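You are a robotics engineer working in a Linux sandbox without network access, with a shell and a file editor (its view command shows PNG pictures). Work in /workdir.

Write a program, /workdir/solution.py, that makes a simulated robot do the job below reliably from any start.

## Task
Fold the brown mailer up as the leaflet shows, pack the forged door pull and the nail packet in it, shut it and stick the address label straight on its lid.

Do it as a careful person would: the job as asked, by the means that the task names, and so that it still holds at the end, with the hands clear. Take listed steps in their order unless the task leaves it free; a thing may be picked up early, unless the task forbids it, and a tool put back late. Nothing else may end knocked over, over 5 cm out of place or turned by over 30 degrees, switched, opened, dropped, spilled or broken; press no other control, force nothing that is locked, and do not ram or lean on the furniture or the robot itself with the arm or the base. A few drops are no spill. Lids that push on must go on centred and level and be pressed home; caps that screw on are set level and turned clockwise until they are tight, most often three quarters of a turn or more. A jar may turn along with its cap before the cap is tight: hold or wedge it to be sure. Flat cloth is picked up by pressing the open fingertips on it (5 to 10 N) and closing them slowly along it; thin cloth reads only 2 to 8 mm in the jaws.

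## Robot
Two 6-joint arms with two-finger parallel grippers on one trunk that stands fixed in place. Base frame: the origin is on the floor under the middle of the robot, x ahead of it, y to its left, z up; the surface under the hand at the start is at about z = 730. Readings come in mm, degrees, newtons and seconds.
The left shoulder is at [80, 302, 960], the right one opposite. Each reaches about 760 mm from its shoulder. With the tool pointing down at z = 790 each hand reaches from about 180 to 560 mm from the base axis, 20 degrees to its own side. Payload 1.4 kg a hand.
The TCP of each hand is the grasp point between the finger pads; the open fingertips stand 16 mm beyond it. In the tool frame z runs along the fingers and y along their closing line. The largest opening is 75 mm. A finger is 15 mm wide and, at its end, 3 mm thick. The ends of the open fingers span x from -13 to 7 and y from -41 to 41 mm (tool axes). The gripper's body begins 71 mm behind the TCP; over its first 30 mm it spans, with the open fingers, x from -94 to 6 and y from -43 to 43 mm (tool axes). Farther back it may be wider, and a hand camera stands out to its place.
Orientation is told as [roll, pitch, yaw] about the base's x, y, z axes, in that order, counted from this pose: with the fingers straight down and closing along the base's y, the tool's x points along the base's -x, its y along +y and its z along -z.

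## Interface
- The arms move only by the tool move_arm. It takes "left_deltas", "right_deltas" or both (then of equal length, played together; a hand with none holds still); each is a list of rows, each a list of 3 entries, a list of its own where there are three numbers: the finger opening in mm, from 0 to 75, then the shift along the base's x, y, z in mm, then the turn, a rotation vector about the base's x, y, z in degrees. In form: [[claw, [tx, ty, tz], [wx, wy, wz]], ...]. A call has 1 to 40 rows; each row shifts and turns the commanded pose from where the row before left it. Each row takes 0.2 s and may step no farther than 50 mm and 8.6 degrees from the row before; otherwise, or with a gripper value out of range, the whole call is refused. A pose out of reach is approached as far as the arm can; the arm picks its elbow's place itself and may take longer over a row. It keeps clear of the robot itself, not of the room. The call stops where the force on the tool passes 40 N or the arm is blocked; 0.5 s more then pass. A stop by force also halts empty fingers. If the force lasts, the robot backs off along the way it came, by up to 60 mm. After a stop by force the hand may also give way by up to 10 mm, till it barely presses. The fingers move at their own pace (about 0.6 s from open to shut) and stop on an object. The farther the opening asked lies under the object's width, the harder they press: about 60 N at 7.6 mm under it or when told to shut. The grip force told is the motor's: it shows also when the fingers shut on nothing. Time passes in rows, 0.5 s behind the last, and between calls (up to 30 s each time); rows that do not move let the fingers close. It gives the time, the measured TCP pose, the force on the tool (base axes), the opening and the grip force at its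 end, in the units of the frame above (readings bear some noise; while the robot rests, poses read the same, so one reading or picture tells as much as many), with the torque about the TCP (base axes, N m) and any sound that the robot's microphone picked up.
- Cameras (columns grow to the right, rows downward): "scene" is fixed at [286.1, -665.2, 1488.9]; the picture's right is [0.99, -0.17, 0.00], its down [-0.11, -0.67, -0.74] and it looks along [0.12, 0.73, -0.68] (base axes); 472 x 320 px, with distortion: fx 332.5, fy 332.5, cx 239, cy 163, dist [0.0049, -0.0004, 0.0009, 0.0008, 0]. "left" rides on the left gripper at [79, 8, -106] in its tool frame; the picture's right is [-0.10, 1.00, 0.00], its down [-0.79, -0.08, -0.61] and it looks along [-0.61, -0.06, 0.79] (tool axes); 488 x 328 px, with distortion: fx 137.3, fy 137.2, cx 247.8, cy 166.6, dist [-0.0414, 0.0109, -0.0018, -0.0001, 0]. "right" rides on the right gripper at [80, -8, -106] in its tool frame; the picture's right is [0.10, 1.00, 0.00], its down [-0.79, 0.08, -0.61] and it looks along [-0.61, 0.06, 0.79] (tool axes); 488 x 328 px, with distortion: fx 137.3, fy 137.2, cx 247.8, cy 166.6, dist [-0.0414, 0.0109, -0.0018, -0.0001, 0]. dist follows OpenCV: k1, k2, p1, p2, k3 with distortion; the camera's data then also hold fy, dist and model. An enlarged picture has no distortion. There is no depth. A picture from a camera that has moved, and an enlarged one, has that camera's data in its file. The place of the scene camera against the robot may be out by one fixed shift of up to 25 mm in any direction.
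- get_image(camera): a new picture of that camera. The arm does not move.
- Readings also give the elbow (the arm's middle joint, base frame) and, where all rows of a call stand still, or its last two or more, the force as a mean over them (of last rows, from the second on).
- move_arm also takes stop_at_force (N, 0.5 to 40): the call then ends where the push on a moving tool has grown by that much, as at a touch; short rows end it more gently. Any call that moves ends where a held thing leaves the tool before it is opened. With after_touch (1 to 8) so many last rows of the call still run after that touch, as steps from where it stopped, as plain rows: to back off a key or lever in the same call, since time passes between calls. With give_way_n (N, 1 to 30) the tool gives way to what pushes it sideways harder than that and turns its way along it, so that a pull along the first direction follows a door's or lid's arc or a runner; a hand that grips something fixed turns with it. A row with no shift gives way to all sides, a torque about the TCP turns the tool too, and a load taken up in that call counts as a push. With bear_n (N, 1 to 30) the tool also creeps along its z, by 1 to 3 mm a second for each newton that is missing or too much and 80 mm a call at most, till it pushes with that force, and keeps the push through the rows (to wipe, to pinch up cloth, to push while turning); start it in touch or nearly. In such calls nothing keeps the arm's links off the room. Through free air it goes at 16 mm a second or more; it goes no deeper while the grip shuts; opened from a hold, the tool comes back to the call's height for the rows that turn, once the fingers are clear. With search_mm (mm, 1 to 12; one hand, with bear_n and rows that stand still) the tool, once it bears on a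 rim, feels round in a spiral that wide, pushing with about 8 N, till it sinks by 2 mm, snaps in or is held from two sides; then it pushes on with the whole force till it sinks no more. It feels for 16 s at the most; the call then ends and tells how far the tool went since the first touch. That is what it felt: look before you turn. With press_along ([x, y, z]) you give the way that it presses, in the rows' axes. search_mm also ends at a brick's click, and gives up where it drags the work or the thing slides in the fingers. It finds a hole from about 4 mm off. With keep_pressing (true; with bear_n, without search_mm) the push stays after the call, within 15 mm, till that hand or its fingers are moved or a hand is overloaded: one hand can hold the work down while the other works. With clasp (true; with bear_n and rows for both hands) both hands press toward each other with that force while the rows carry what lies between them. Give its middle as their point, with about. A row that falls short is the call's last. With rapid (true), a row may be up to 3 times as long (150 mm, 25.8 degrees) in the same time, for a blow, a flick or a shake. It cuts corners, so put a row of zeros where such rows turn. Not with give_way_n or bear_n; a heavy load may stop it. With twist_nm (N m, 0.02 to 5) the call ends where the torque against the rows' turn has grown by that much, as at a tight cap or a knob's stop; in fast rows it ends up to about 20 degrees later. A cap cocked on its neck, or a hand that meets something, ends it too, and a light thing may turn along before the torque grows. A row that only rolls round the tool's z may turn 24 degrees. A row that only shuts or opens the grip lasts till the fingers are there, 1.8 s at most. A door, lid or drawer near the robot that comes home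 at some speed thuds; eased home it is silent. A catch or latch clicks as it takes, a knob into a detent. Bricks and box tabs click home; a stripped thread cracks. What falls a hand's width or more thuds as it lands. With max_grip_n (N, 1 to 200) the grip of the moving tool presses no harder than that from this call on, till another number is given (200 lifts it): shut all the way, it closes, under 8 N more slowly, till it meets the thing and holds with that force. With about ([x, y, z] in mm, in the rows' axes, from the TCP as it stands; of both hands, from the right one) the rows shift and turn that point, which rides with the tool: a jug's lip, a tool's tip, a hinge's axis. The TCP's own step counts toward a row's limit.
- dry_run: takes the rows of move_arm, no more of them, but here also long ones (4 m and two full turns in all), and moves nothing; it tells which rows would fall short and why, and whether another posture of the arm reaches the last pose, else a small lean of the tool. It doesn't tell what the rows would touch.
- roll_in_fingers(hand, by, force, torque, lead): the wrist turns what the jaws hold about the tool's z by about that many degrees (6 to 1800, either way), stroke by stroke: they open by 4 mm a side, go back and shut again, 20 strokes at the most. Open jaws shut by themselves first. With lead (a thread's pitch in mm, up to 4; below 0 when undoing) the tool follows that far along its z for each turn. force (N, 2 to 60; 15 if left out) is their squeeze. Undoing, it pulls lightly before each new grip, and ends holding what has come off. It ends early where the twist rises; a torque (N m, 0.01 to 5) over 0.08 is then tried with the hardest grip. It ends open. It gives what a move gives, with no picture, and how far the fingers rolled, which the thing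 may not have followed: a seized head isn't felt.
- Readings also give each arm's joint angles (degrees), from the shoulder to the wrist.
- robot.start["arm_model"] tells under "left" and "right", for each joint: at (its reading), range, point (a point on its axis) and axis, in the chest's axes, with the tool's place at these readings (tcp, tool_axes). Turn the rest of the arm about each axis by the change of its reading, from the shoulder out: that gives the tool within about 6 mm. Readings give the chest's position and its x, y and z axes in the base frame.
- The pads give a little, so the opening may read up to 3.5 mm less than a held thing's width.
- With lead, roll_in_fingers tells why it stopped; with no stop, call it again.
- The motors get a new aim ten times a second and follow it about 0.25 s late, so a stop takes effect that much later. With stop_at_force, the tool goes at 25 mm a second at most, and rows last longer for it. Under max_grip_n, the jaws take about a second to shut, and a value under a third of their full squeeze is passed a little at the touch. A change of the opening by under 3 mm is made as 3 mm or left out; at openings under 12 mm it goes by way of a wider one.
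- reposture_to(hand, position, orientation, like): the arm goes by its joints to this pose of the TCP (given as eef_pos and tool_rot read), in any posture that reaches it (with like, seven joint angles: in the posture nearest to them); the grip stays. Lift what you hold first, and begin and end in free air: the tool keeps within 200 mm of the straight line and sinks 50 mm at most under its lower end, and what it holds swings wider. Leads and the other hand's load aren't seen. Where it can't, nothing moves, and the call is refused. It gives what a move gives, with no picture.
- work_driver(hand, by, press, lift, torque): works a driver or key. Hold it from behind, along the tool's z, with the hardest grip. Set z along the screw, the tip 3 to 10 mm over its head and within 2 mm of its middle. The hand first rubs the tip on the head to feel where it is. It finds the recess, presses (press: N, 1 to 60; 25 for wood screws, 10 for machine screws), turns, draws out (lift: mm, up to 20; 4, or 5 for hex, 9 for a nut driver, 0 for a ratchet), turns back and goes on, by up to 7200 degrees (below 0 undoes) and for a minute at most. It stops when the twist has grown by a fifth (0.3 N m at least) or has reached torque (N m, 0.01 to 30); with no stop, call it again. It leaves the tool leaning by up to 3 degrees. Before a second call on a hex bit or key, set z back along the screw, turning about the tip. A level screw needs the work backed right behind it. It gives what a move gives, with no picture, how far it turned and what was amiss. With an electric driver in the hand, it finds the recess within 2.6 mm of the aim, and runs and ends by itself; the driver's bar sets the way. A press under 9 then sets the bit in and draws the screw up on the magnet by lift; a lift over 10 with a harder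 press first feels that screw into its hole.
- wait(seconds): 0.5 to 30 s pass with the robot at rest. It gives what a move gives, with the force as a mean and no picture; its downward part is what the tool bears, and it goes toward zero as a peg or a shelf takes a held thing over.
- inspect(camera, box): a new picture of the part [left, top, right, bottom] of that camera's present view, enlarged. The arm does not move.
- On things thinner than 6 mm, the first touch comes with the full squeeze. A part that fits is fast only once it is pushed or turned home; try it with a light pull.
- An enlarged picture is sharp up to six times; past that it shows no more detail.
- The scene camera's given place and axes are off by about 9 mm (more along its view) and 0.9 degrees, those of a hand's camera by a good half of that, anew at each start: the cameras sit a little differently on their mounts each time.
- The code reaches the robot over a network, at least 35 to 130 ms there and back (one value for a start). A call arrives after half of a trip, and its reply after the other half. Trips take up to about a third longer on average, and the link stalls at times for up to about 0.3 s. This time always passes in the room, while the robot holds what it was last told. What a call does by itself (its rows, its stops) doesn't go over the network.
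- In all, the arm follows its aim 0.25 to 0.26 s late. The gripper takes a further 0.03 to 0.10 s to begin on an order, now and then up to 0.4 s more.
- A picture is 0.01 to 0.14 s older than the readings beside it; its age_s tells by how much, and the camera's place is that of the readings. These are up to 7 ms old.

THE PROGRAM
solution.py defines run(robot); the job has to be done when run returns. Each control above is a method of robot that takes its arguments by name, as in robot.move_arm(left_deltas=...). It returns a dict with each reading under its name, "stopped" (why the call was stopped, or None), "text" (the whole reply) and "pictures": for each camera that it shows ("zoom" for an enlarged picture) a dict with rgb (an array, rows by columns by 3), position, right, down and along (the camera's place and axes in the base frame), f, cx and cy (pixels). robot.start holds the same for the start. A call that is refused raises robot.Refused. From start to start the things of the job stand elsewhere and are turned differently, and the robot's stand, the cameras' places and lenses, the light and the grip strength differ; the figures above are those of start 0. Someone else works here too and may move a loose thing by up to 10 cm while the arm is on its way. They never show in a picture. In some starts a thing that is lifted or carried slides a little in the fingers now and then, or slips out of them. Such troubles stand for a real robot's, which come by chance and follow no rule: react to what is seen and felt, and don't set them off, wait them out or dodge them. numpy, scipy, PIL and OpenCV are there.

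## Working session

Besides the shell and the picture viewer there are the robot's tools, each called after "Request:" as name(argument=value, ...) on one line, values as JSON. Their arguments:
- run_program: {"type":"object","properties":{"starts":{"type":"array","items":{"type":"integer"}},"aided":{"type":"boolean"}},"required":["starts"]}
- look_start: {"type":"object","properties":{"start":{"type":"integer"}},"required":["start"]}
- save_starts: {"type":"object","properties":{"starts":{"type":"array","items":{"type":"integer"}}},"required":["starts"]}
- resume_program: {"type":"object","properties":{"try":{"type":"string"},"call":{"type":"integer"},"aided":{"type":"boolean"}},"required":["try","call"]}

Start 0 reads:
t: 0.0
left_eef_pos: [360.2, 338.1, 945.3]
left_tool_rot: [-0.5, -0.5, -0.7]
left_wrist_force: [-0.1, 1.0, -0.2]
left_moment: [0.02, -0.05, -0.02]
left_gripper_width: 74.9
left_grip_force: 0.2
left_joint angles: [-6.5, 16.3, 0.0, 93.6, 69.6, 89.5, -7.2]
left_elbow: [153.1, 310.9, 1213.2]
right_eef_pos: [271.6, -40.8, 945.4]
right_tool_rot: [0.2, -0.4, 0.5]
right_wrist_force: [-0.4, 0.2, -0.7]
right_moment: [0.01, 0.01, 0.02]
right_gripper_width: 74.9
right_grip_force: 0.1
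right_joint angles: [45.5, 20.2, 0.0, 88.5, 70.9, 90.2, 45.0]
right_elbow: [137.9, -221.1, 1208.0]
chest position: [-0.1, 0.1, 960.1]
chest axes: [[1.0, 0.0004, 0.0], [-0.0004, 1.0, 0.0], [0.0, 0.0, 1.0]]
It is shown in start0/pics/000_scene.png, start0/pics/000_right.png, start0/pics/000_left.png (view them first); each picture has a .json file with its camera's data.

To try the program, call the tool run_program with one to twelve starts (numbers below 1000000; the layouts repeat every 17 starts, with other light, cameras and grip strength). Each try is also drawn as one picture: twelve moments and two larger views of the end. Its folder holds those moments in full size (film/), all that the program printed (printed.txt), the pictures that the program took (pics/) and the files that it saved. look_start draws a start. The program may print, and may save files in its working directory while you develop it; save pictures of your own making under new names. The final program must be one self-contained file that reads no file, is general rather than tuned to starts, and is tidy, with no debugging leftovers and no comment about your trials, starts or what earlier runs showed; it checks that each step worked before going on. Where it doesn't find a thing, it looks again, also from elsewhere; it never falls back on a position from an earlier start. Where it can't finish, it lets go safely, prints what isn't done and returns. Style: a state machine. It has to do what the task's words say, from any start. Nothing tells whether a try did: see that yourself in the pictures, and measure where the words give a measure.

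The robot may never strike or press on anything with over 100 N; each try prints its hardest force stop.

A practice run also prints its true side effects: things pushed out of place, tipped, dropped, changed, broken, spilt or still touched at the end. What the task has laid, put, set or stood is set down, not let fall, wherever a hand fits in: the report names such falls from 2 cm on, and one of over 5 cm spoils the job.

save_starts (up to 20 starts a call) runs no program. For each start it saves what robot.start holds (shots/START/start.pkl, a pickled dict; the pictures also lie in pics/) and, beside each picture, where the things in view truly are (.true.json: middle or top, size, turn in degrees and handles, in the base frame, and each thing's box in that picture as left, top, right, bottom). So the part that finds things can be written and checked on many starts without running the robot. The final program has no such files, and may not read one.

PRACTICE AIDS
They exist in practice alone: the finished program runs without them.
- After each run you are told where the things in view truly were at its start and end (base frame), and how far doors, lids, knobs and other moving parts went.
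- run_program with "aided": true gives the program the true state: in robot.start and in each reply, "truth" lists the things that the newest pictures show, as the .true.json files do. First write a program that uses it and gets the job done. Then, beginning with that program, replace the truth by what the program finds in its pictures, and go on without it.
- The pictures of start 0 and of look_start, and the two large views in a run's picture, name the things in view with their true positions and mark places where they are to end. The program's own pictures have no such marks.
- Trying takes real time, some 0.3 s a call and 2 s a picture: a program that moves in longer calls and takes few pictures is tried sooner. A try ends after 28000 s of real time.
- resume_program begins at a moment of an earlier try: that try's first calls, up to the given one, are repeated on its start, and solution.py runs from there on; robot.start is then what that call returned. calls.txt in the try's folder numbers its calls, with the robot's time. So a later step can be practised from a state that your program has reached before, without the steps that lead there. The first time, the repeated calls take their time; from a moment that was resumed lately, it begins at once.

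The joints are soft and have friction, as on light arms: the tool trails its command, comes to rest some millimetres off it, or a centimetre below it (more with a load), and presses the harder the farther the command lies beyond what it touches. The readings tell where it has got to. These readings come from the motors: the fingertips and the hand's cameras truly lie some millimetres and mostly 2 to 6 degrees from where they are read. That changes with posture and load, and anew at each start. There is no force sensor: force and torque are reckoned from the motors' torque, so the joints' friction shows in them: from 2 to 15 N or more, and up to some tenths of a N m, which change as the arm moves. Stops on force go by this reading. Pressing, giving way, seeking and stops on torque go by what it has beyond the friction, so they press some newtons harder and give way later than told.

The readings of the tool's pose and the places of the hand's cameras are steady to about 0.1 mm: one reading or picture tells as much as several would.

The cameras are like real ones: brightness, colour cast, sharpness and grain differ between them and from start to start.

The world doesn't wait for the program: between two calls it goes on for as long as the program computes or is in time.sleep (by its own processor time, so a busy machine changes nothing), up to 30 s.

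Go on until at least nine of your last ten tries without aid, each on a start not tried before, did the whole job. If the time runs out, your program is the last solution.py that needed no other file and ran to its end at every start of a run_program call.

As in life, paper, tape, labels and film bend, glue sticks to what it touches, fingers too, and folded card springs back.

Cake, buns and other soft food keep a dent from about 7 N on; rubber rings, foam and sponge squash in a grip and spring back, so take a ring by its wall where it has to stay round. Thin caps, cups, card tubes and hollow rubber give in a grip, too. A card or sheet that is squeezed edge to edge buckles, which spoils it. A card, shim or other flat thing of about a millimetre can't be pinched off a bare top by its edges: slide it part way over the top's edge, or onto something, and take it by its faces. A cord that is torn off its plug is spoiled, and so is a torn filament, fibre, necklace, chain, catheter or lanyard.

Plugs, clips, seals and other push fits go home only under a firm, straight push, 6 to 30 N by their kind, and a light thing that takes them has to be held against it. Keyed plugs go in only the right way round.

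```bash
cd /workdir; ls -laR . | head -50; cat start0/pics/*.json; nproc; free -g; python3 -V
```

```text
.:
total 16
drwxr-xr-x  4 agent agent 4096 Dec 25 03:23 .
drwxr-xr-x 22 root  root  4096 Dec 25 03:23 ..
drwxr-xr-x  2 agent agent 4096 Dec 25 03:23 pics
drwxr-xr-x  3 agent agent 4096 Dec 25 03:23 start0

./pics:
total 8
drwxr-xr-x 2 agent agent 4096 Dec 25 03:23 .
drwxr-xr-x 4 agent agent 4096 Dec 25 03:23 ..

./start0:
total 12
drwxr-xr-x 3 agent agent 4096 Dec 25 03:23 .
drwxr-xr-x 4 agent agent 4096 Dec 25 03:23 ..
drwxr-xr-x 2 agent agent 4096 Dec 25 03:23 pics

./start0/pics:
total 780
drwxr-xr-x 2 agent agent   4096 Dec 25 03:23 .
drwxr-xr-x 3 agent agent   4096 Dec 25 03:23 ..
-rw-r--r-- 1 agent agent    278 Jan  1  1970 000_left.json
-rw-r--r-- 1 agent agent 254551 Jan  1  1970 000_left.png
-rw-r--r-- 1 agent agent    276 Jan  1  1970 000_right.json
-rw-r--r-- 1 agent agent 246913 Jan  1  1970 000_right.png
-rw-r--r-- 1 agent agent    274 Jan  1  1970 000_scene.json
-rw-r--r-- 1 agent agent 266508 Jan  1  1970 000_scene.png
{"position": [281.0, 347.6, 1051.8], "right": [0.1098, 0.9939, -0.0075], "down": [0.7814, -0.0816, 0.6186], "along": [0.6143, -0.0738, -0.7857], "f": 137.3, "cx": 247.8, "cy": 166.6, "fy": 137.2, "dist": [-0.0414, 0.0109, -0.0018, -0.0001, 0], "model": "radial", "age_s": 0.093}{"position": [191.6, -49.8, 1050.6], "right": [-0.1057, 0.9944, 0.0024], "down": [0.7821, 0.0817, 0.6178], "along": [0.6142, 0.0672, -0.7863], "f": 137.3, "cx": 247.8, "cy": 166.6, "fy": 137.2, "dist": [-0.0414, 0.0109, -0.0018, -0.0001, 0], "model": "radial", "age_s": 0.114}{"position": [286.1, -665.2, 1488.9], "right": [0.9855, -0.1695, 0.0], "down": [-0.1145, -0.6661, -0.737], "along": [0.1249, 0.7264, -0.6759], "f": 332.5, "cx": 239.0, "cy": 163.0, "fy": 332.5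, "dist": [0.0049, -0.0004, 0.0009, 0.0008, 0], "model": "radial", "age_s": 0.122}2
               total        used        free      shared  buff/cache   available
Mem:               3           0           3           0           0           3
Swap:              0           0           0
Python 3.13.15
```

View /workdir/start0/pics/000_scene.png

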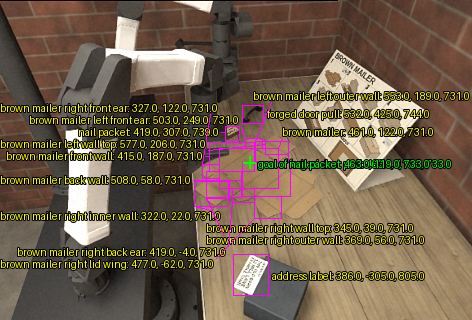

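View /workdir/start0/pics/000_right.png

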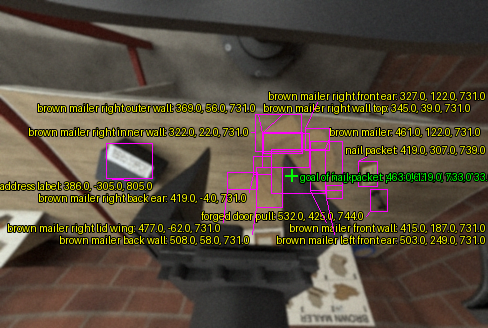

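View /workdir/start0/pics/000_left.png

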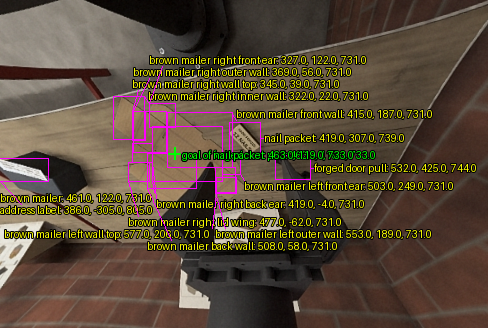

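Request:
save_starts(starts=[0,1,2,3,4,5,6,7,8,9,10,11,12,13,14,15,16])

```text
shots/0: start.pkl, pics/000_scene.true.json, pics/000_right.true.json, pics/000_left.true.json
shots/1: start.pkl, pics/000_scene.true.json, pics/000_right.true.json, pics/000_left.true.json
shots/2: start.pkl, pics/000_scene.true.json, pics/000_right.true.json, pics/000_left.true.json
shots/3: start.pkl, pics/000_scene.true.json, pics/000_right.true.json, pics/000_left.true.json
shots/4: start.pkl, pics/000_scene.true.json, pics/000_right.true.json, pics/000_left.true.json
shots/5: start.pkl, pics/000_scene.true.json, pics/000_right.true.json, pics/000_left.true.json
shots/6: start.pkl, pics/000_scene.true.json, pics/000_right.true.json, pics/000_left.true.json
shots/7: start.pkl, pics/000_scene.true.json, pics/000_right.true.json, pics/000_left.true.json
shots/8: start.pkl, pics/000_scene.true.json, pics/000_right.true.json, pics/000_left.true.json
shots/9: start.pkl, pics/000_scene.true.json, pics/000_right.true.json, pics/000_left.true.json
shots/10: start.pkl, pics/000_scene.true.json, pics/000_right.true.json, pics/000_left.true.json
shots/11: start.pkl, pics/000_scene.true.json, pics/000_right.true.json, pics/000_left.true.json
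shots/12: start.pkl, pics/000_scene.true.json, pics/000_right.true.json, pics/000_left.true.json
shots/13: start.pkl, pics/000_scene.true.json, pics/000_right.true.json, pics/000_left.true.json
shots/14: start.pkl, pics/000_scene.true.json, pics/000_right.true.json, pics/000_left.true.json
shots/15: start.pkl, pics/000_scene.true.json, pics/000_right.true.json, pics/000_left.true.json
shots/16: start.pkl, pics/000_scene.true.json, pics/000_right.true.json, pics/000_left.true.json
```

```bash
cd /workdir; ls -R shots/0; cat shots/0/pics/000_scene.true.json; echo; python3 -c "
import pickle,pprint
d=pickle.load(open('shots/0/start.pkl','rb'))
for k,v in d.items():
    if k=='pictures':
        for c,p in v.items(): print(c,{a:(b.shape if a=='rgb' else b) for a,b in p.items()})
    else: print(k,':',v)
"; pip list 2>/dev/null
```

```text
shots/0:
pics
start.pkl

shots/0/pics:
000_left.json
000_left.png
000_left.true.json
000_right.json
000_right.png
000_right.true.json
000_scene.json
000_scene.png
000_scene.true.json
{"time_s": 0.0, "things": [{"name": "brown mailer", "centre": [461.0, 122.0, 731.0], "size": [176.0, 108.0, 3.0], "yaw": -144.0, "tilt": 0, "foot_top_z": [730.0, 733.0], "box": [219, 148, 278, 188]}, {"name": "forged door pull", "centre": [532.0, 425.0, 744.0], "size": [134.0, 29.0, 30.0], "yaw": -133.0, "tilt": 0, "foot_top_z": [729.0, 759.0], "box": [242, 105, 263, 123]}, {"name": "brown mailer inside", "top": [463.0, 119.0, 733.0], "size": [132.0, 81.0], "yaw": -144.0}, {"name": "nail packet", "centre": [419.0, 307.0, 739.0], "size": [75.0, 36.0, 18.0], "yaw": 31.0, "tilt": 0, "foot_top_z": [730.0, 748.0], "box": [225, 126, 239, 140]}, {"name": "address label", "centre": [386.0, -305.0, 805.0], "size": [89.0, 45.0, 0.0], "yaw": -126.0, "tilt": 0, "foot_top_z":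 [805.0, 806.0], "box": [233, 254, 268, 295]}, {"name": "brown mailer right inner wall", "centre": [322.0, 22.0, 731.0], "handles": [[309.0, 12.0, 731.0]], "moves": "turns", "axis": [-0.59, 0.81, 0.0], "pivot": [343.0, 37.0, 731.0], "now": 0.0, "shut_open": [90.0, 0.0], "box": [194, 181, 228, 206]}, {"name": "brown mailer right wall top", "centre": [345.0, 39.0, 731.0], "moves": "turns", "axis": [-0.59, 0.81, 0.0], "pivot": [348.0, 41.0, 731.0], "now": 0.0, "shut_open": [90.0, 0.0], "box": [206, 180, 229, 198]}, {"name": "brown mailer right outer wall", "centre": [369.0, 56.0, 731.0], "moves": "turns", "axis": [-0.59, 0.81, 0.0], "pivot": [390.0, 71.0, 731.0], "now": -0.0, "shut_open": [90.0, 0.0], "box": [206, 171, 241, 197]}, {"name": "brown mailer right back ear", "centre": [419.0, -4.0, 731.0], "handles": [[402.0, -12.0, 731.0]], "moves": "turns", "axis": [-0.59, 0.81, 0.0], "pivot": [439.0, 8.0, 731.0], "now": 0.0, "shut_open": [90.0, 0.0], "box": [232, 188, 254, 202]}, {"name": "brown mailer front wall", "centre": [415.0, 187.0, 731.0], "moves": "turns", "axis": [0.81, 0.59, 0.0], "pivot": [429.0, 166.0, 731.0], "now": 0.0, "shut_open": [90.0, 0.0], "box": [209, 142, 254, 171]}, {"name": "brown mailer left front ear", "centre": [503.0, 249.0, 731.0], "handles": [[520.0, 257.0, 731.0]], "moves": "turns", "axis": [0.59, -0.81, 0.0], "pivot": [483.0, 237.0, 731.0], "now": -0.0, "shut_open": [90.0, 0.0], "box": [245, 138, 262, 148]}, {"name": "brown mailer right front ear", "centre": [327.0, 122.0, 731.0], "handles": [[315.0, 108.0, 731.0]], "moves": "turns", "axis": [-0.59, 0.81, 0.0], "pivot": [345.0, 138.0, 731.0], "now": -0.0, "shut_open": [90.0, 0.0], "box": [202, 164, 219, 178]}, {"name": "brown mailer right lid wing", "centre": [477.0, -62.0, 731.0], "handles":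 [[471.0, -81.0, 731.0]], "moves": "turns", "axis": [-0.59, 0.81, 0.0], "pivot": [490.0, -49.0, 731.0], "now": 0.0, "shut_open": [90.0, 0.0], "box": [254, 196, 281, 218]}, {"name": "brown mailer left outer wall", "centre": [553.0, 189.0, 731.0], "moves": "turns", "axis": [0.59, -0.81, 0.0], "pivot": [533.0, 174.0, 731.0], "now": -0.0, "shut_open": [90.0, 0.0], "box": [255, 141, 288, 161]}, {"name": "brown mailer left wall top", "centre": [577.0, 206.0, 731.0], "moves": "turns", "axis": [0.59, -0.81, 0.0], "pivot": [574.0, 204.0, 731.0], "now": 0.0, "shut_open": [90.0, 0.0], "box": [265, 141, 288, 154]}, {"name": "brown mailer back wall", "centre": [508.0, 58.0, 731.0], "moves": "turns", "axis": [-0.81, -0.59, 0.0], "pivot": [493.0, 79.0, 731.0], "now": -0.0, "shut_open": [90.0, 0.0], "box": [242, 162, 290, 196]}]}
stopped : None
text : t: 0.0
left_eef_pos: [360.2, 338.1, 945.3]
left_tool_rot: [-0.5, -0.5, -0.7]
left_wrist_force: [-0.1, 1.0, -0.2]
left_moment: [0.02, -0.05, -0.02]
left_gripper_width: 74.9
left_grip_force: 0.2
left_joint angles: [-6.5, 16.3, 0.0, 93.6, 69.6, 89.5, -7.2]
left_elbow: [153.1, 310.9, 1213.2]
right_eef_pos: [271.6, -40.8, 945.4]
right_tool_rot: [0.2, -0.4, 0.5]
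right_wrist_force: [-0.4, 0.2, -0.7]
right_moment: [0.01, 0.01, 0.02]
right_gripper_width: 74.9
right_grip_force: 0.1
right_joint angles: [45.5, 20.2, 0.0, 88.5, 70.9, 90.2, 45.0]
right_elbow: [137.9, -221.1, 1208.0]
chest position: [-0.1, 0.1, 960.1]
chest axes: [[1.0, 0.0004, 0.0], [-0.0004, 1.0, 0.0], [0.0, 0.0, 1.0]]
t : 0.0
left_eef_pos : [360.2, 338.1, 945.3]
left_tool_rot : [-0.5, -0.5, -0.7]
left_wrist_force : [-0.1, 1.0, -0.2]
left_moment : [0.02, -0.05, -0.02]
left_gripper_width : 74.9
left_grip_force : 0.2
left_joint angles : [-6.5, 16.3, 0.0, 93.6, 69.6, 89.5, -7.2]
left_elbow : [153.1, 310.9, 1213.2]
right_eef_pos : [271.6, -40.8, 945.4]
right_tool_rot : [0.2, -0.4, 0.5]
right_wrist_force : [-0.4, 0.2, -0.7]
right_moment : [0.01, 0.01, 0.02]
right_gripper_width : 74.9
right_grip_force : 0.1
right_joint angles : [45.5, 20.2, 0.0, 88.5, 70.9, 90.2, 45.0]
right_elbow : [137.9, -221.1, 1208.0]
chest position : [-0.1, 0.1, 960.1]
chest axes : [[1.0, 0.0004, 0.0], [-0.0004, 1.0, 0.0], [0.0, 0.0, 1.0]]
scene {'position': array([ 286.1, -665.2, 1488.9]), 'right': array([ 0.9855, -0.1695,  0.    ]), 'down': array([-0.1145, -0.6661, -0.737 ]), 'along': array([ 0.1249,  0.7264, -0.6759]), 'f': 332.5, 'cx': 239.0, 'cy': 163.0, 'fy': 332.5, 'dist': array([ 0.0049, -0.0004,  0.0009,  0.0008,  0.    ]), 'model': 'radial', 'age_s': 0.122, 'rgb': (320, 472, 3)}
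right {'position': array([ 191.6,  -49.8, 1050.6]), 'right': array([-0.1057,  0.9944,  0.0024]), 'down': array([0.7821, 0.0817, 0.6178]), 'along': array([ 0.6142,  0.0672, -0.7863]), 'f': 137.3, 'cx': 247.8, 'cy': 166.6, 'fy': 137.2, 'dist': array([-0.0414,  0.0109, -0.0018, -0.0001,  0.    ]), 'model': 'radial', 'age_s': 0.114, 'rgb': (328, 488, 3)}
left {'position': array([ 281. ,  347.6, 1051.8]), 'right': array([ 0.1098,  0.9939, -0.0075]), 'down': array([ 0.7814, -0.0816,  0.6186]), 'along': array([ 0.6143, -0.0738, -0.7857]), 'f': 137.3, 'cx': 247.8, 'cy': 166.6, 'fy': 137.2, 'dist': array([-0.0414,  0.0109, -0.0018, -0.0001,  0.    ]), 'model': 'radial', 'age_s': 0.093, 'rgb': (328, 488, 3)}
arm_model : {'left': {'at': [-6.46, 16.32, 0.0, 93.64, 69.63, 89.47, -7.16], 'range': [[-148.0, 173.0], [-88.0, 118.0], [0.0, 0.0], [2.0, 175.0], [-88.0, 88.0], [2.0, 178.0], [-118.0, 118.0]], 'point': [[60.0, 300.0, -40.9], [79.9, 302.2, 0.0], [79.9, 302.2, 0.0], [153.6, 310.6, 253.4], [402.8, 338.8, 226.1], [442.5, 343.3, 152.4], [403.6, 338.6, 116.8]], 'axis': [[0.0, 0.0, -1.0], [-0.1125, 0.9937, 0.0], [0.0, 0.0, 0.0], [-0.1125, 0.9937, 0.0], [-0.1125, 0.9937, 0.0], [0.9936, 0.1124, 0.0073], [-0.0083, 0.0085, 0.9999]], 'slides': [False, False, False, False, False, False, False], 'tcp': [360.7, 338.0, -14.5], 'tool_axes': [[-0.9999, 0.0122, -0.0084], [0.0123, 0.9999, -0.0084], [0.0083, -0.0085, -0.9999]]}, 'right': {'at': [45.51, 20.16, 0.0, 88.51, 70.88, 90.19, 45.04], 'range': [[-148.0, 173.0], [-88.0, 118.0], [0.0, 0.0], [2.0, 175.0], [-88.0, 88.0], [2.0, 178.0], [-118.0, 118.0]], 'point': [[60.0, -300.0, -40.9], [74.0, -285.7, 0.0], [74.0, -285.7, 0.0], [137.8, -220.8, 247.8], [313.9, -41.5, 226.2], [342.0, -13.0, 152.5], [314.6, -41.0, 116.9]], 'axis': [[0.0, 0.0, 1.0],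 [-0.7134, 0.7008, 0.0], [0.0, 0.0, 0.0], [-0.7134, 0.7008, 0.0], [-0.7134, 0.7008, 0.0], [-0.7008, -0.7134, -0.0077], [0.0078, 0.0032, -1.0]], 'slides': [False, False, False, False, False, False, False], 'tcp': [271.6, -41.0, -14.4], 'tool_axes': [[-0.9999, -0.0082, -0.0078], [-0.0082, 1.0, 0.0031], [0.0078, 0.0032, -1.0]]}}
```

```bash
cd /workdir; mkdir -p v; python3 -c "
from PIL import Image
import pickle
for s in [0]:
    d=pickle.load(open(f'shots/{s}/start.pkl','rb'))
    for c in ['scene','left','right']:
        im=Image.fromarray(d['pictures'][c]['rgb']); im.resize((im.width*3,im.height*3),Image.LANCZOS).save(f'v/s{s}_{c}.png')
W=Image.new('RGB',(472*4,320*5))
for s in range(17):
    d=pickle.load(open(f'shots/{s}/start.pkl','rb'))
    im=Image.fromarray(d['pictures']['scene']['rgb']); print(s,im.size,d['pictures']['scene']['position'],d['pictures']['scene']['f'],d['left_eef_pos'],d['right_eef_pos'])
    W.paste(im,((s%4)*472,(s//4)*320))
W.save('v/all_scene.png')
"
python3 - <<'E'
import json
for s in range(17):
    T={}
    for c in ['scene','left','right']:
        for t in json.load(open(f'/workdir/shots/{s}/pics/000_{c}.true.json'))['things']: T[t['name']]=t
    print(s)
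    for n,t in T.items():
        if 'pivot' not in t: print('   ',n,t.get('centre',t.get('top')),t['size'],t['yaw'])
    print('   ',[n[13:] for n,t in T.items() if 'pivot' in t])
E
```

```text
0 (472, 320) [ 286.1 -665.2 1488.9] 332.5 [360.2, 338.1, 945.3] [271.6, -40.8, 945.4]
1 (472, 320) [ 192.2 -696.2 1327.3] 383.3 [352.9, 269.9, 979.1] [272.8, -38.7, 945.6]
2 (472, 320) [  99.7  713.5 1852.1] 396.0 [301.5, 144.4, 982.0] [322.2, -89.1, 945.9]
3 (472, 320) [ 177.4 -712.4 1482.6] 375.5 [307.0, 251.4, 1010.0] [272.9, -34.7, 945.9]
4 (472, 320) [ 194.7 -689.4 1369.3] 430.4 [230.0, 493.2, 995.1] [318.6, -100.2, 976.7]
5 (472, 320) [ 141.3 -552.2 1330.4] 429.0 [205.8, 516.2, 988.4] [274.3, -8.0, 945.9]
6 (472, 320) [ 177.9 -666.8 1433.2] 430.4 [355.0, 177.9, 945.7] [293.0, -160.4, 1023.2]
7 (472, 320) [ -35.5 -397.  1615.1] 308.2 [331.2, 217.4, 945.5] [363.4, -469.1, 943.7]
8 (472, 320) [-266.3 -389.6 1726.8] 430.4 [299.6, 260.4, 1017.1] [272.9, 19.1, 946.3]
9 (472, 320) [ 457.  -592.2 1343.4] 345.9 [351.2, 303.0, 945.9] [268.8, -57.5, 976.2]
10 (472, 320) [  22.3 -617.9 1430.5] 430.4 [316.2, 113.3, 945.8] [262.7, -74.6, 983.1]
11 (472, 320) [ 154.2 -639.5 1334.7] 389.9 [313.9, 241.3, 992.9] [271.7, -24.2, 990.7]
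12 (472, 320) [ 168.5   21.8 1757.2] 254.3 [340.0, 205.8, 945.4] [365.6, -150.3, 946.1]
13 (472, 320) [  95.2 -464.5 1433.3] 370.9 [384.6, 350.8, 945.7] [273.1, -25.5, 946.1]
14 (472, 320) [  97.9  662.  1526.5] 367.6 [288.3, 318.2, 1014.9] [273.0, 14.4, 946.4]
15 (472, 320) [ 290.5  -18.4 1748.7] 324.5 [330.3, 219.9, 974.0] [324.4, -86.5, 945.8]
16 (472, 320) [ 122.2 -634.3 1293.1] 427.2 [321.8, 231.5, 995.0] [271.1, -27.8, 946.4]
0
    brown mailer [461.0, 122.0, 731.0] [176.0, 108.0, 3.0] -144.0
    forged door pull [532.0, 425.0, 744.0] [134.0, 29.0, 30.0] -133.0
    brown mailer inside [463.0, 119.0, 733.0] [132.0, 81.0] -144.0
    nail packet [419.0, 307.0, 739.0] [75.0, 36.0, 18.0] 31.0
    address label [386.0, -305.0, 805.0] [89.0, 45.0, 0.0] -126.0
    ['right inner wall', 'right wall top', 'right outer wall', 'right back ear', 'front wall', 'left front ear', 'right front ear', 'right lid wing', 'left outer wall', 'left wall top', 'back wall']
1
    brown mailer [318.0, 23.0, 731.0] [176.0, 108.0, 3.0] -88.0
    forged door pull [439.0, 331.0, 744.0] [134.0, 29.0, 30.0] 76.0
    brown mailer inside [322.0, 23.0, 733.0] [132.0, 81.0] -88.0
    nail packet [279.0, 331.0, 739.0] [75.0, 36.0, 18.0] -167.0
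    address label [395.0, -313.0, 805.0] [89.0, 45.0, 0.0] -60.0
    ['front wall', 'right front ear', 'right outer wall', 'right wall top', 'right inner wall', 'right back ear', 'back wall', 'left inner wall', 'left front ear', 'left wall top', 'left outer wall']
2
    brown mailer [252.0, -10.0, 731.0] [176.0, 108.0, 3.0] -93.0
    forged door pull [330.0, 336.0, 744.0] [134.0, 29.0, 30.0] -174.0
    brown mailer inside [256.0, -10.0, 733.0] [132.0, 81.0] -93.0
    nail packet [375.0, 252.0, 739.0] [75.0, 36.0, 18.0] 37.0
    address label [425.0, -362.0, 805.0] [89.0, 45.0, 0.0] -61.0
    ['right back ear', 'back wall', 'right lid wing', 'right outer wall', 'right wall top', 'lid', 'right inner wall', 'left inner wall', 'left wall top', 'left back ear', 'left outer wall']
3
    brown mailer [288.0, 43.0, 731.0] [176.0, 108.0, 3.0] -64.0
    forged door pull [370.0, 337.0, 744.0] [134.0, 29.0, 30.0] -66.0
    brown mailer inside [291.0, 45.0, 733.0] [132.0, 81.0] -64.0
    nail packet [246.0, 305.0, 739.0] [75.0, 36.0, 18.0] -113.0
    address label [319.0, -396.0, 805.0] [89.0, 45.0, 0.0] -69.0
    ['right front ear', 'right outer wall', 'right wall top', 'front wall', 'right inner wall', 'right back ear', 'back wall', 'left front ear', 'left outer wall', 'left back ear', 'left lid wing']
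4
    brown mailer [369.0, 25.0, 731.0] [176.0, 108.0, 3.0] 23.0
    forged door pull [491.0, 333.0, 744.0] [134.0, 29.0, 30.0] 137.0
    brown mailer inside [367.0, 29.0, 733.0] [132.0, 81.0] 23.0
    nail packet [337.0, 338.0, 739.0] [75.0, 36.0, 18.0] -90.0
    address label [462.0, -334.0, 805.0] [89.0, 45.0, 0.0] -55.0
    label feeder [512.0, -300.0, 767.0] [120.0, 118.0, 75.0] -55.0
    ['left front ear', 'front wall', 'left outer wall', 'left wall top', 'left inner wall', 'left back ear', 'back wall', 'right front ear', 'right outer wall', 'left lid wing']
5
    brown mailer [426.0, 94.0, 731.0] [176.0, 108.0, 3.0] -66.0
    forged door pull [587.0, 400.0, 744.0] [134.0, 29.0, 30.0] -101.0
    brown mailer inside [430.0, 96.0, 733.0] [132.0, 81.0] -66.0
    nail packet [478.0, 374.0, 739.0] [75.0, 36.0, 18.0] 28.0
    address label [506.0, -196.0, 805.0] [89.0, 45.0, 0.0] -92.0
    ['front wall', 'right front ear', 'left front ear', 'right outer wall', 'right wall top', 'right inner wall', 'left outer wall', 'left wall top', 'back wall', 'right back ear', 'left inner wall']
6
    brown mailer [431.0, -50.0, 731.0] [176.0, 108.0, 3.0] -57.0
    forged door pull [513.0, 173.0, 744.0] [134.0, 29.0, 30.0] 11.0
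    brown mailer inside [435.0, -48.0, 733.0] [132.0, 81.0] -57.0
    nail packet [330.0, 217.0, 739.0] [75.0, 36.0, 18.0] -38.0
    address label [514.0, -289.0, 805.0] [89.0, 45.0, 0.0] -121.0
    ['left inner wall', 'left wall top', 'left back ear', 'left outer wall', 'left lid wing', 'left front ear', 'front wall', 'back wall', 'right front ear', 'lid', 'right outer wall']
7
    brown mailer [405.0, 13.0, 731.0] [176.0, 108.0, 3.0] 25.0
    forged door pull [584.0, 340.0, 744.0] [134.0, 29.0, 30.0] -150.0
    brown mailer inside [403.0, 17.0, 733.0] [132.0, 81.0] 25.0
    nail packet [480.0, 441.0, 739.0] [75.0, 36.0, 18.0] 16.0
    address label [334.0, -326.0, 805.0] [89.0, 45.0, 0.0] -96.0
    label feeder [394.0, -332.0, 767.0] [120.0, 118.0, 75.0] -96.0
    ['tuck flap', 'lid', 'right lid wing', 'left lid wing', 'back wall', 'right back ear', 'left back ear', 'right outer wall', 'right wall top', 'left outer wall']
8
    brown mailer [382.0, 119.0, 731.0] [176.0, 108.0, 3.0] -60.0
    forged door pull [339.0, 445.0, 744.0] [134.0, 29.0, 30.0] -83.0
    brown mailer inside [385.0, 121.0, 733.0] [132.0, 81.0] -60.0
    nail packet [511.0, 391.0, 739.0] [75.0, 36.0, 18.0] 145.0
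    address label [451.0, -119.0, 805.0] [89.0, 45.0, 0.0] -123.0
    ['front wall', 'right front ear', 'left front ear', 'right outer wall', 'right wall top', 'left inner wall', 'left wall top', 'right inner wall', 'left outer wall', 'left back ear', 'back wall']
9
    brown mailer [415.0, 78.0, 731.0] [176.0, 108.0, 3.0] -111.0
    forged door pull [519.0, 365.0, 744.0] [134.0, 29.0, 30.0] 118.0
    brown mailer inside [419.0, 77.0, 733.0] [132.0, 81.0] -111.0
    nail packet [407.0, 354.0, 739.0] [75.0, 36.0, 18.0] 157.0
    address label [586.0, -218.0, 805.0] [89.0, 45.0, 0.0] -87.0
    ['left front ear', 'right front ear', 'left inner wall', 'right inner wall', 'left wall top', 'right wall top', 'left outer wall', 'right outer wall', 'front wall', 'right back ear', 'left back ear']
10
    brown mailer [349.0, -67.0, 731.0] [176.0, 108.0, 3.0] -31.0
    forged door pull [459.0, 312.0, 744.0] [134.0, 29.0, 30.0] 134.0
    brown mailer inside [351.0, -63.0, 733.0] [132.0, 81.0] -31.0
    nail packet [305.0, 314.0, 739.0] [75.0, 36.0, 18.0] -96.0
    address label [534.0, -330.0, 805.0] [89.0, 45.0, 0.0] -53.0
    ['left lid wing', 'left back ear', 'lid', 'back wall', 'left outer wall', 'left front ear', 'left wall top', 'left inner wall', 'front wall', 'tuck flap', 'right lid wing']
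11
    brown mailer [388.0, 97.0, 731.0] [176.0, 108.0, 3.0] 155.0
    forged door pull [546.0, 308.0, 744.0] [134.0, 29.0, 30.0] 96.0
    brown mailer inside [386.0, 93.0, 733.0] [132.0, 81.0] 155.0
    nail packet [429.0, 301.0, 739.0] [75.0, 36.0, 18.0] 3.0
    address label [494.0, -269.0, 805.0] [89.0, 45.0, 0.0] -87.0
    ['right lid wing', 'lid', 'right front ear', 'tuck flap', 'back wall', 'right back ear', 'right outer wall', 'right wall top', 'right inner wall', 'front wall', 'left lid wing']
12
    brown mailer [306.0, -54.0, 731.0] [176.0, 108.0, 3.0] 27.0
    forged door pull [383.0, 319.0, 744.0] [134.0, 29.0, 30.0] 81.0
    brown mailer inside [304.0, -50.0, 733.0] [132.0, 81.0] 27.0
    nail packet [246.0, 270.0, 739.0] [75.0, 36.0, 18.0] -62.0
    address label [302.0, -328.0, 805.0] [89.0, 45.0, 0.0] -72.0
    label feeder [359.0, -309.0, 767.0] [120.0, 118.0, 75.0] -72.0
    ['front wall', 'right lid wing', 'right front ear', 'left front ear', 'right back ear', 'tuck flap', 'right outer wall', 'lid', 'left outer wall', 'right wall top']
13
    brown mailer [439.0, 127.0, 731.0] [176.0, 108.0, 3.0] 141.0
    forged door pull [475.0, 286.0, 744.0] [134.0, 29.0, 30.0] -7.0
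    brown mailer inside [436.0, 124.0, 733.0] [132.0, 81.0] 141.0
    nail packet [590.0, 365.0, 739.0] [75.0, 36.0, 18.0] -127.0
    address label [559.0, -179.0, 805.0] [89.0, 45.0, 0.0] -87.0
    ['tuck flap', 'lid', 'right lid wing', 'right front ear', 'left lid wing', 'right inner wall', 'back wall', 'right wall top', 'right outer wall', 'right back ear', 'front wall']
14
    brown mailer [369.0, 156.0, 731.0] [176.0, 108.0, 3.0] 27.0
    forged door pull [553.0, 464.0, 744.0] [134.0, 29.0, 30.0] -70.0
    brown mailer inside [367.0, 160.0, 733.0] [132.0, 81.0] 27.0
    nail packet [312.0, 448.0, 739.0] [75.0, 36.0, 18.0] -19.0
    address label [395.0, -119.0, 805.0] [89.0, 45.0, 0.0] -87.0
    label feeder [456.0, -115.0, 767.0] [120.0, 118.0, 75.0] -87.0
    ['left front ear', 'left wall top', 'left inner wall', 'left outer wall', 'front wall', 'left back ear', 'lid', 'tuck flap', 'right lid wing', 'left lid wing']
15
    brown mailer [375.0, 75.0, 731.0] [176.0, 108.0, 3.0] -153.0
    forged door pull [609.0, 189.0, 744.0] [134.0, 29.0, 30.0] -71.0
    brown mailer inside [377.0, 71.0, 733.0] [132.0, 81.0] -153.0
    nail packet [448.0, 273.0, 739.0] [75.0, 36.0, 18.0] -142.0
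    address label [373.0, -343.0, 805.0] [89.0, 45.0, 0.0] -118.0
    ['right lid wing', 'right back ear', 'right outer wall', 'right wall top', 'lid', 'back wall', 'right inner wall', 'front wall', 'left front ear', 'tuck flap', 'right front ear']
16
    brown mailer [261.0, 25.0, 731.0] [176.0, 108.0, 3.0] -63.0
    forged door pull [476.0, 294.0, 744.0] [134.0, 29.0, 30.0] -105.0
    brown mailer inside [265.0, 27.0, 733.0] [132.0, 81.0] -63.0
    nail packet [251.0, 351.0, 739.0] [75.0, 36.0, 18.0] -64.0
    address label [367.0, -215.0, 805.0] [89.0, 45.0, 0.0] -92.0
    ['right outer wall', 'front wall', 'right front ear', 'right wall top', 'back wall', 'right back ear', 'right inner wall', 'left outer wall', 'left lid wing', 'left front ear', 'left back ear']
```

View /workdir/v/s0_scene.png

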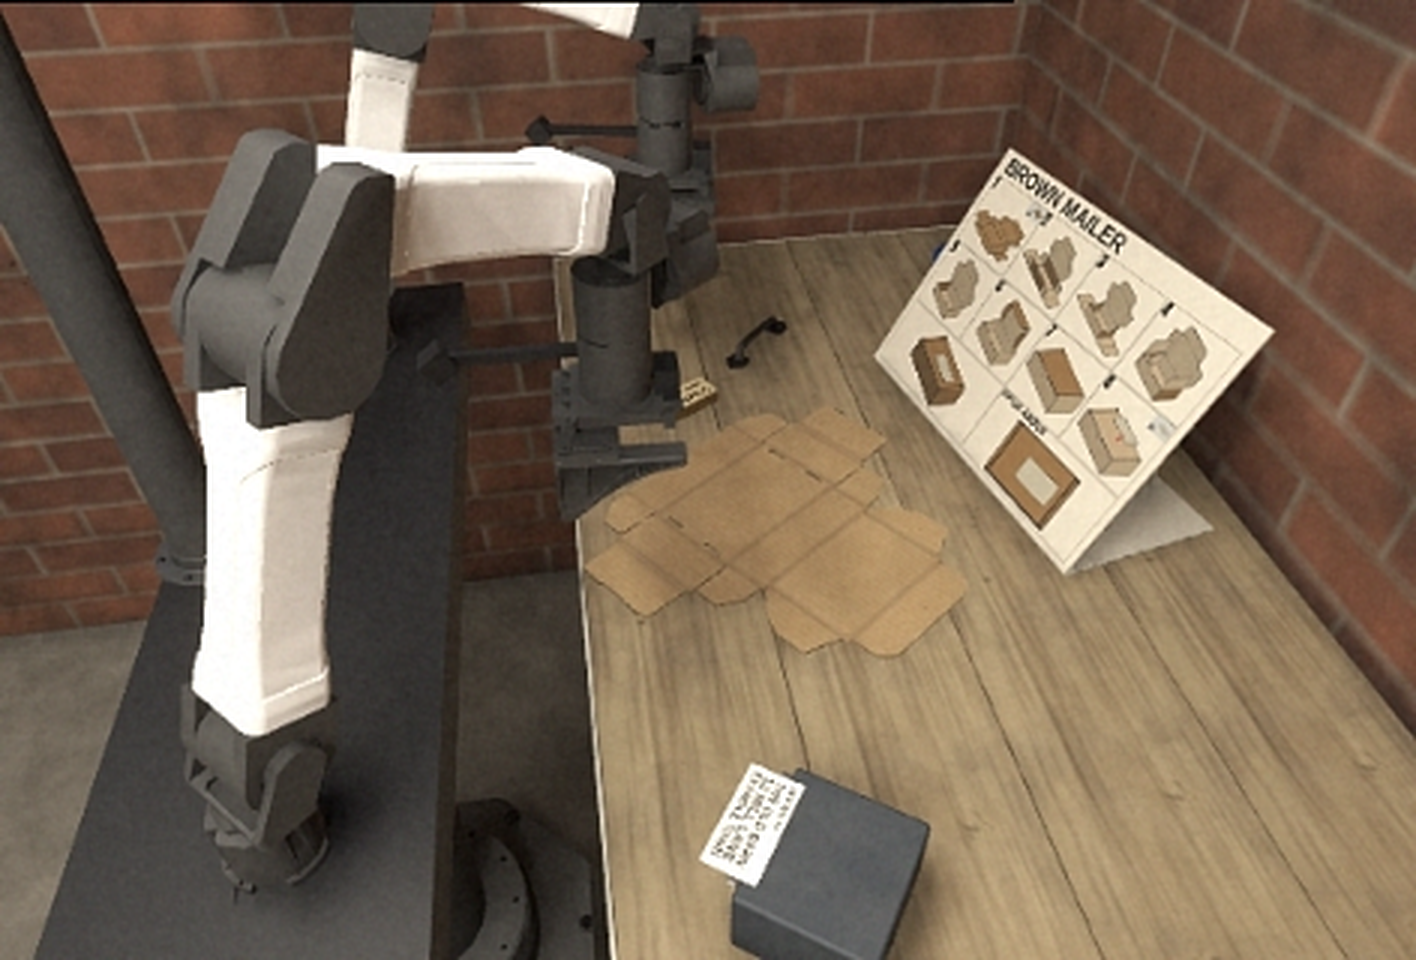

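View /workdir/v/all_scene.png

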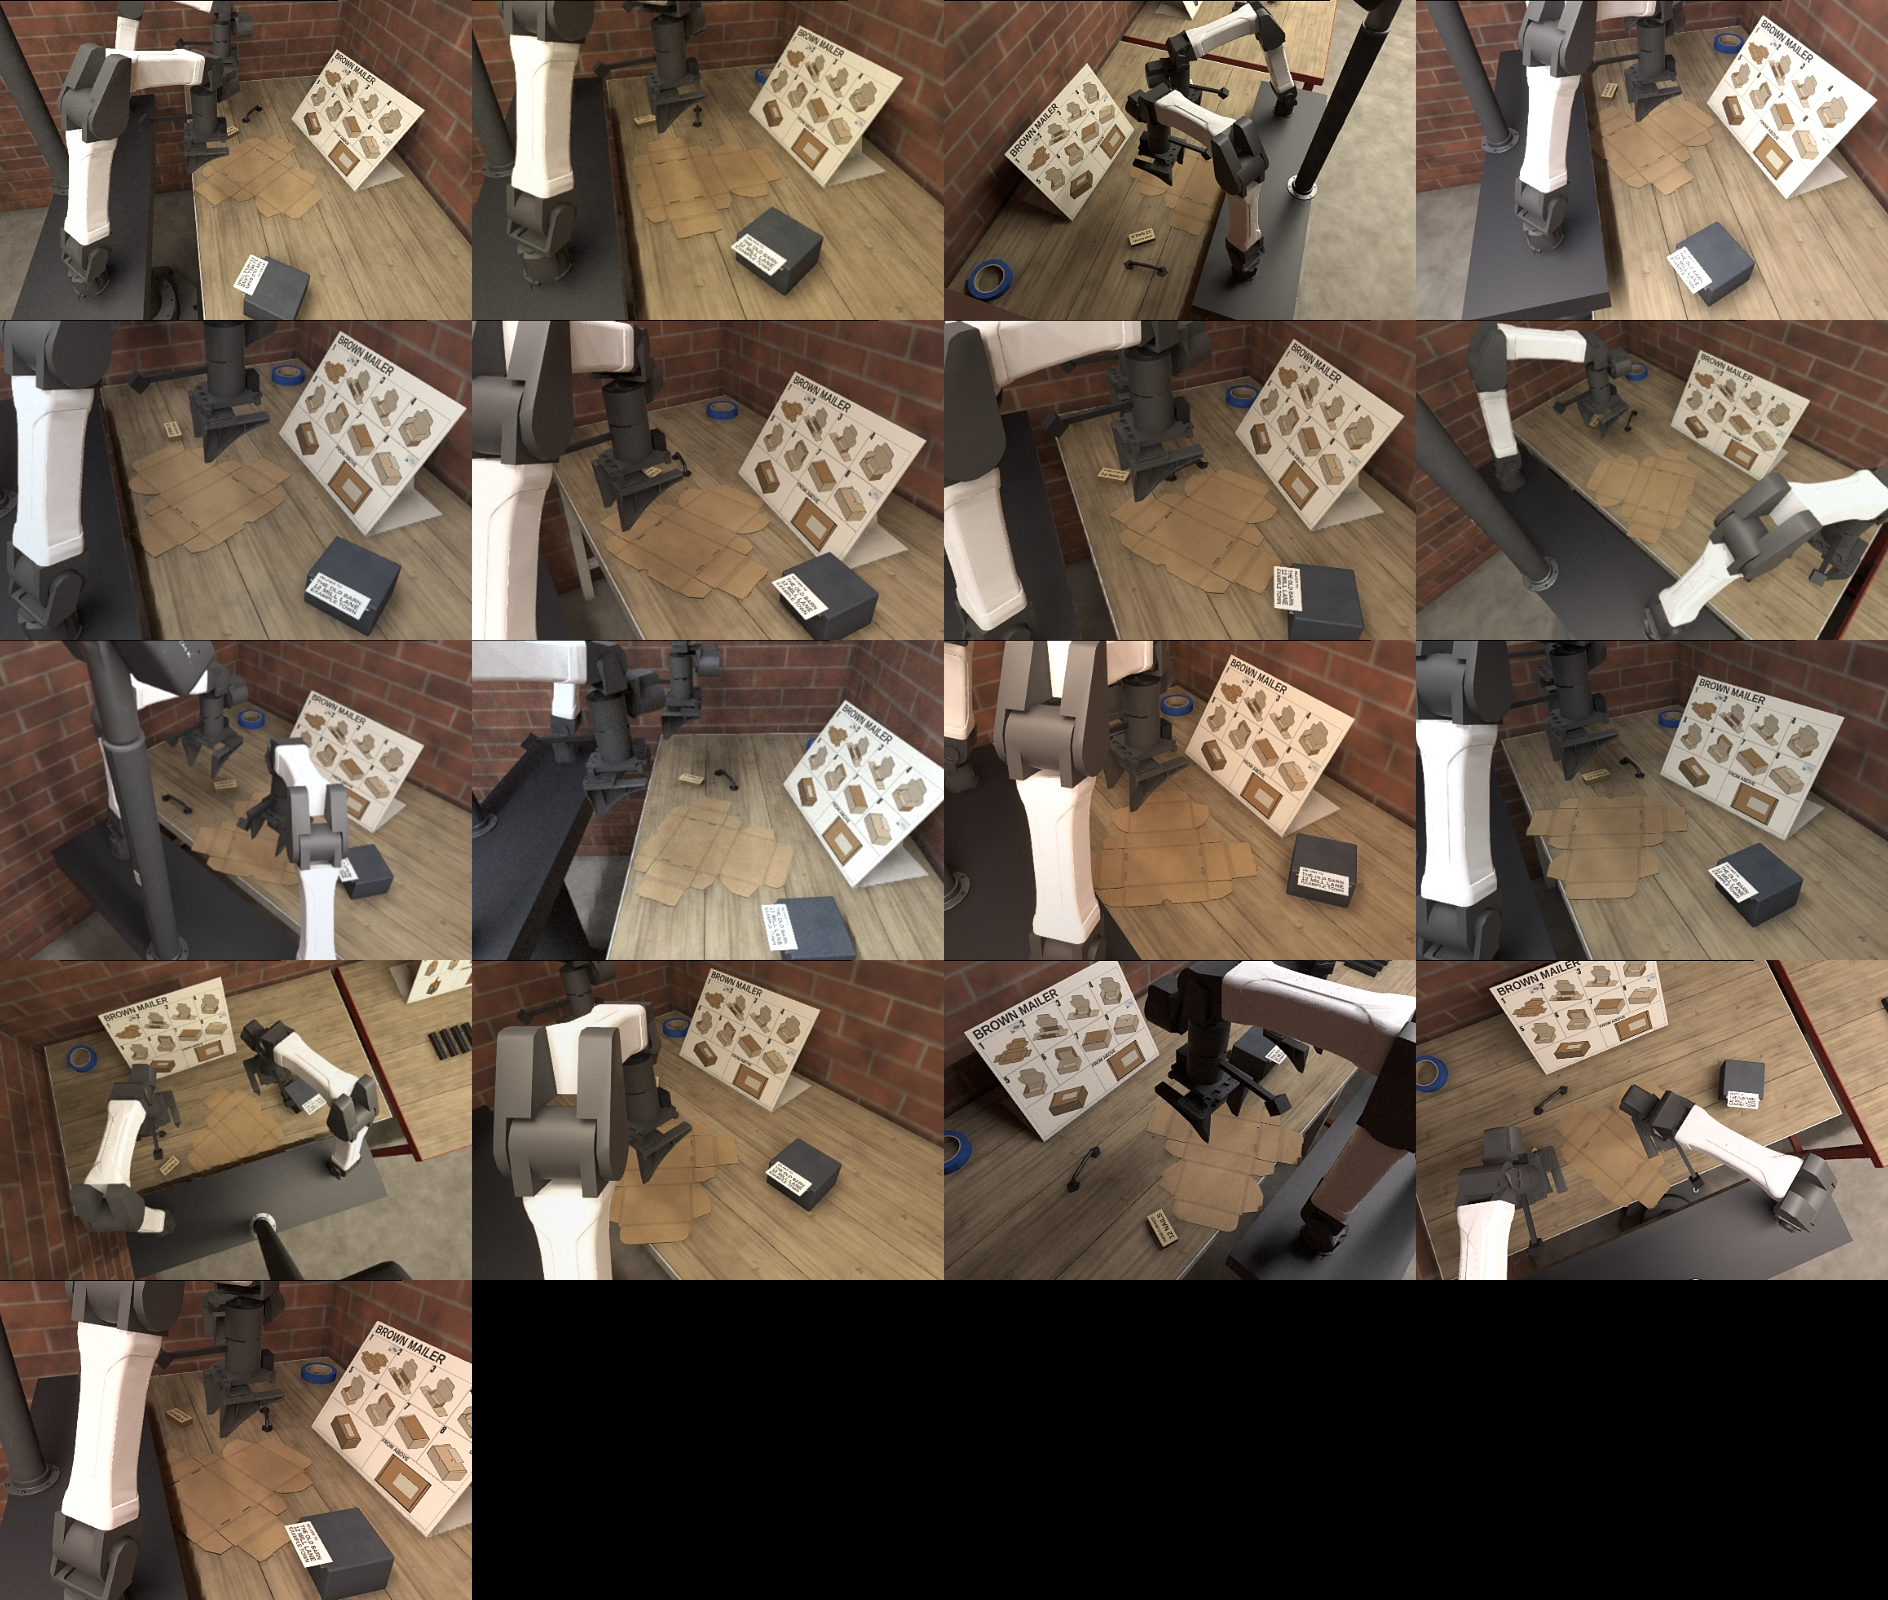

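```bash
cd /workdir; cat > solution.py <<'E'
import numpy as np, pickle, json
def run(robot):
    print(type(robot), [a for a in dir(robot) if not a.startswith('__')])
    print(json.dumps(robot.start.get('truth'),indent=0)[:100])
    for t in robot.start.get('truth',[]): print(t)
    r=robot.inspect(camera='scene',box=[290,25,465,215]); print(r['text']); print({k:(v if k!='rgb' else v.shape) for k,v in r['pictures']['zoom'].items()})
    for b in ([310,40,390,120],[370,70,460,150],[295,90,375,170],[350,110,440,200],[130,120,300,245],[290,200,420,320]):
        r=robot.inspect(camera='scene',box=b); print({k:(v if k!='rgb' else v.shape) for k,v in r['pictures']['zoom'].items()})
    print(r.keys())
    for t in r.get('truth',[]): print(t)
    r=robot.get_image(camera='right');print(r.keys(), r['text'])
E
```

```text
(no output)
```

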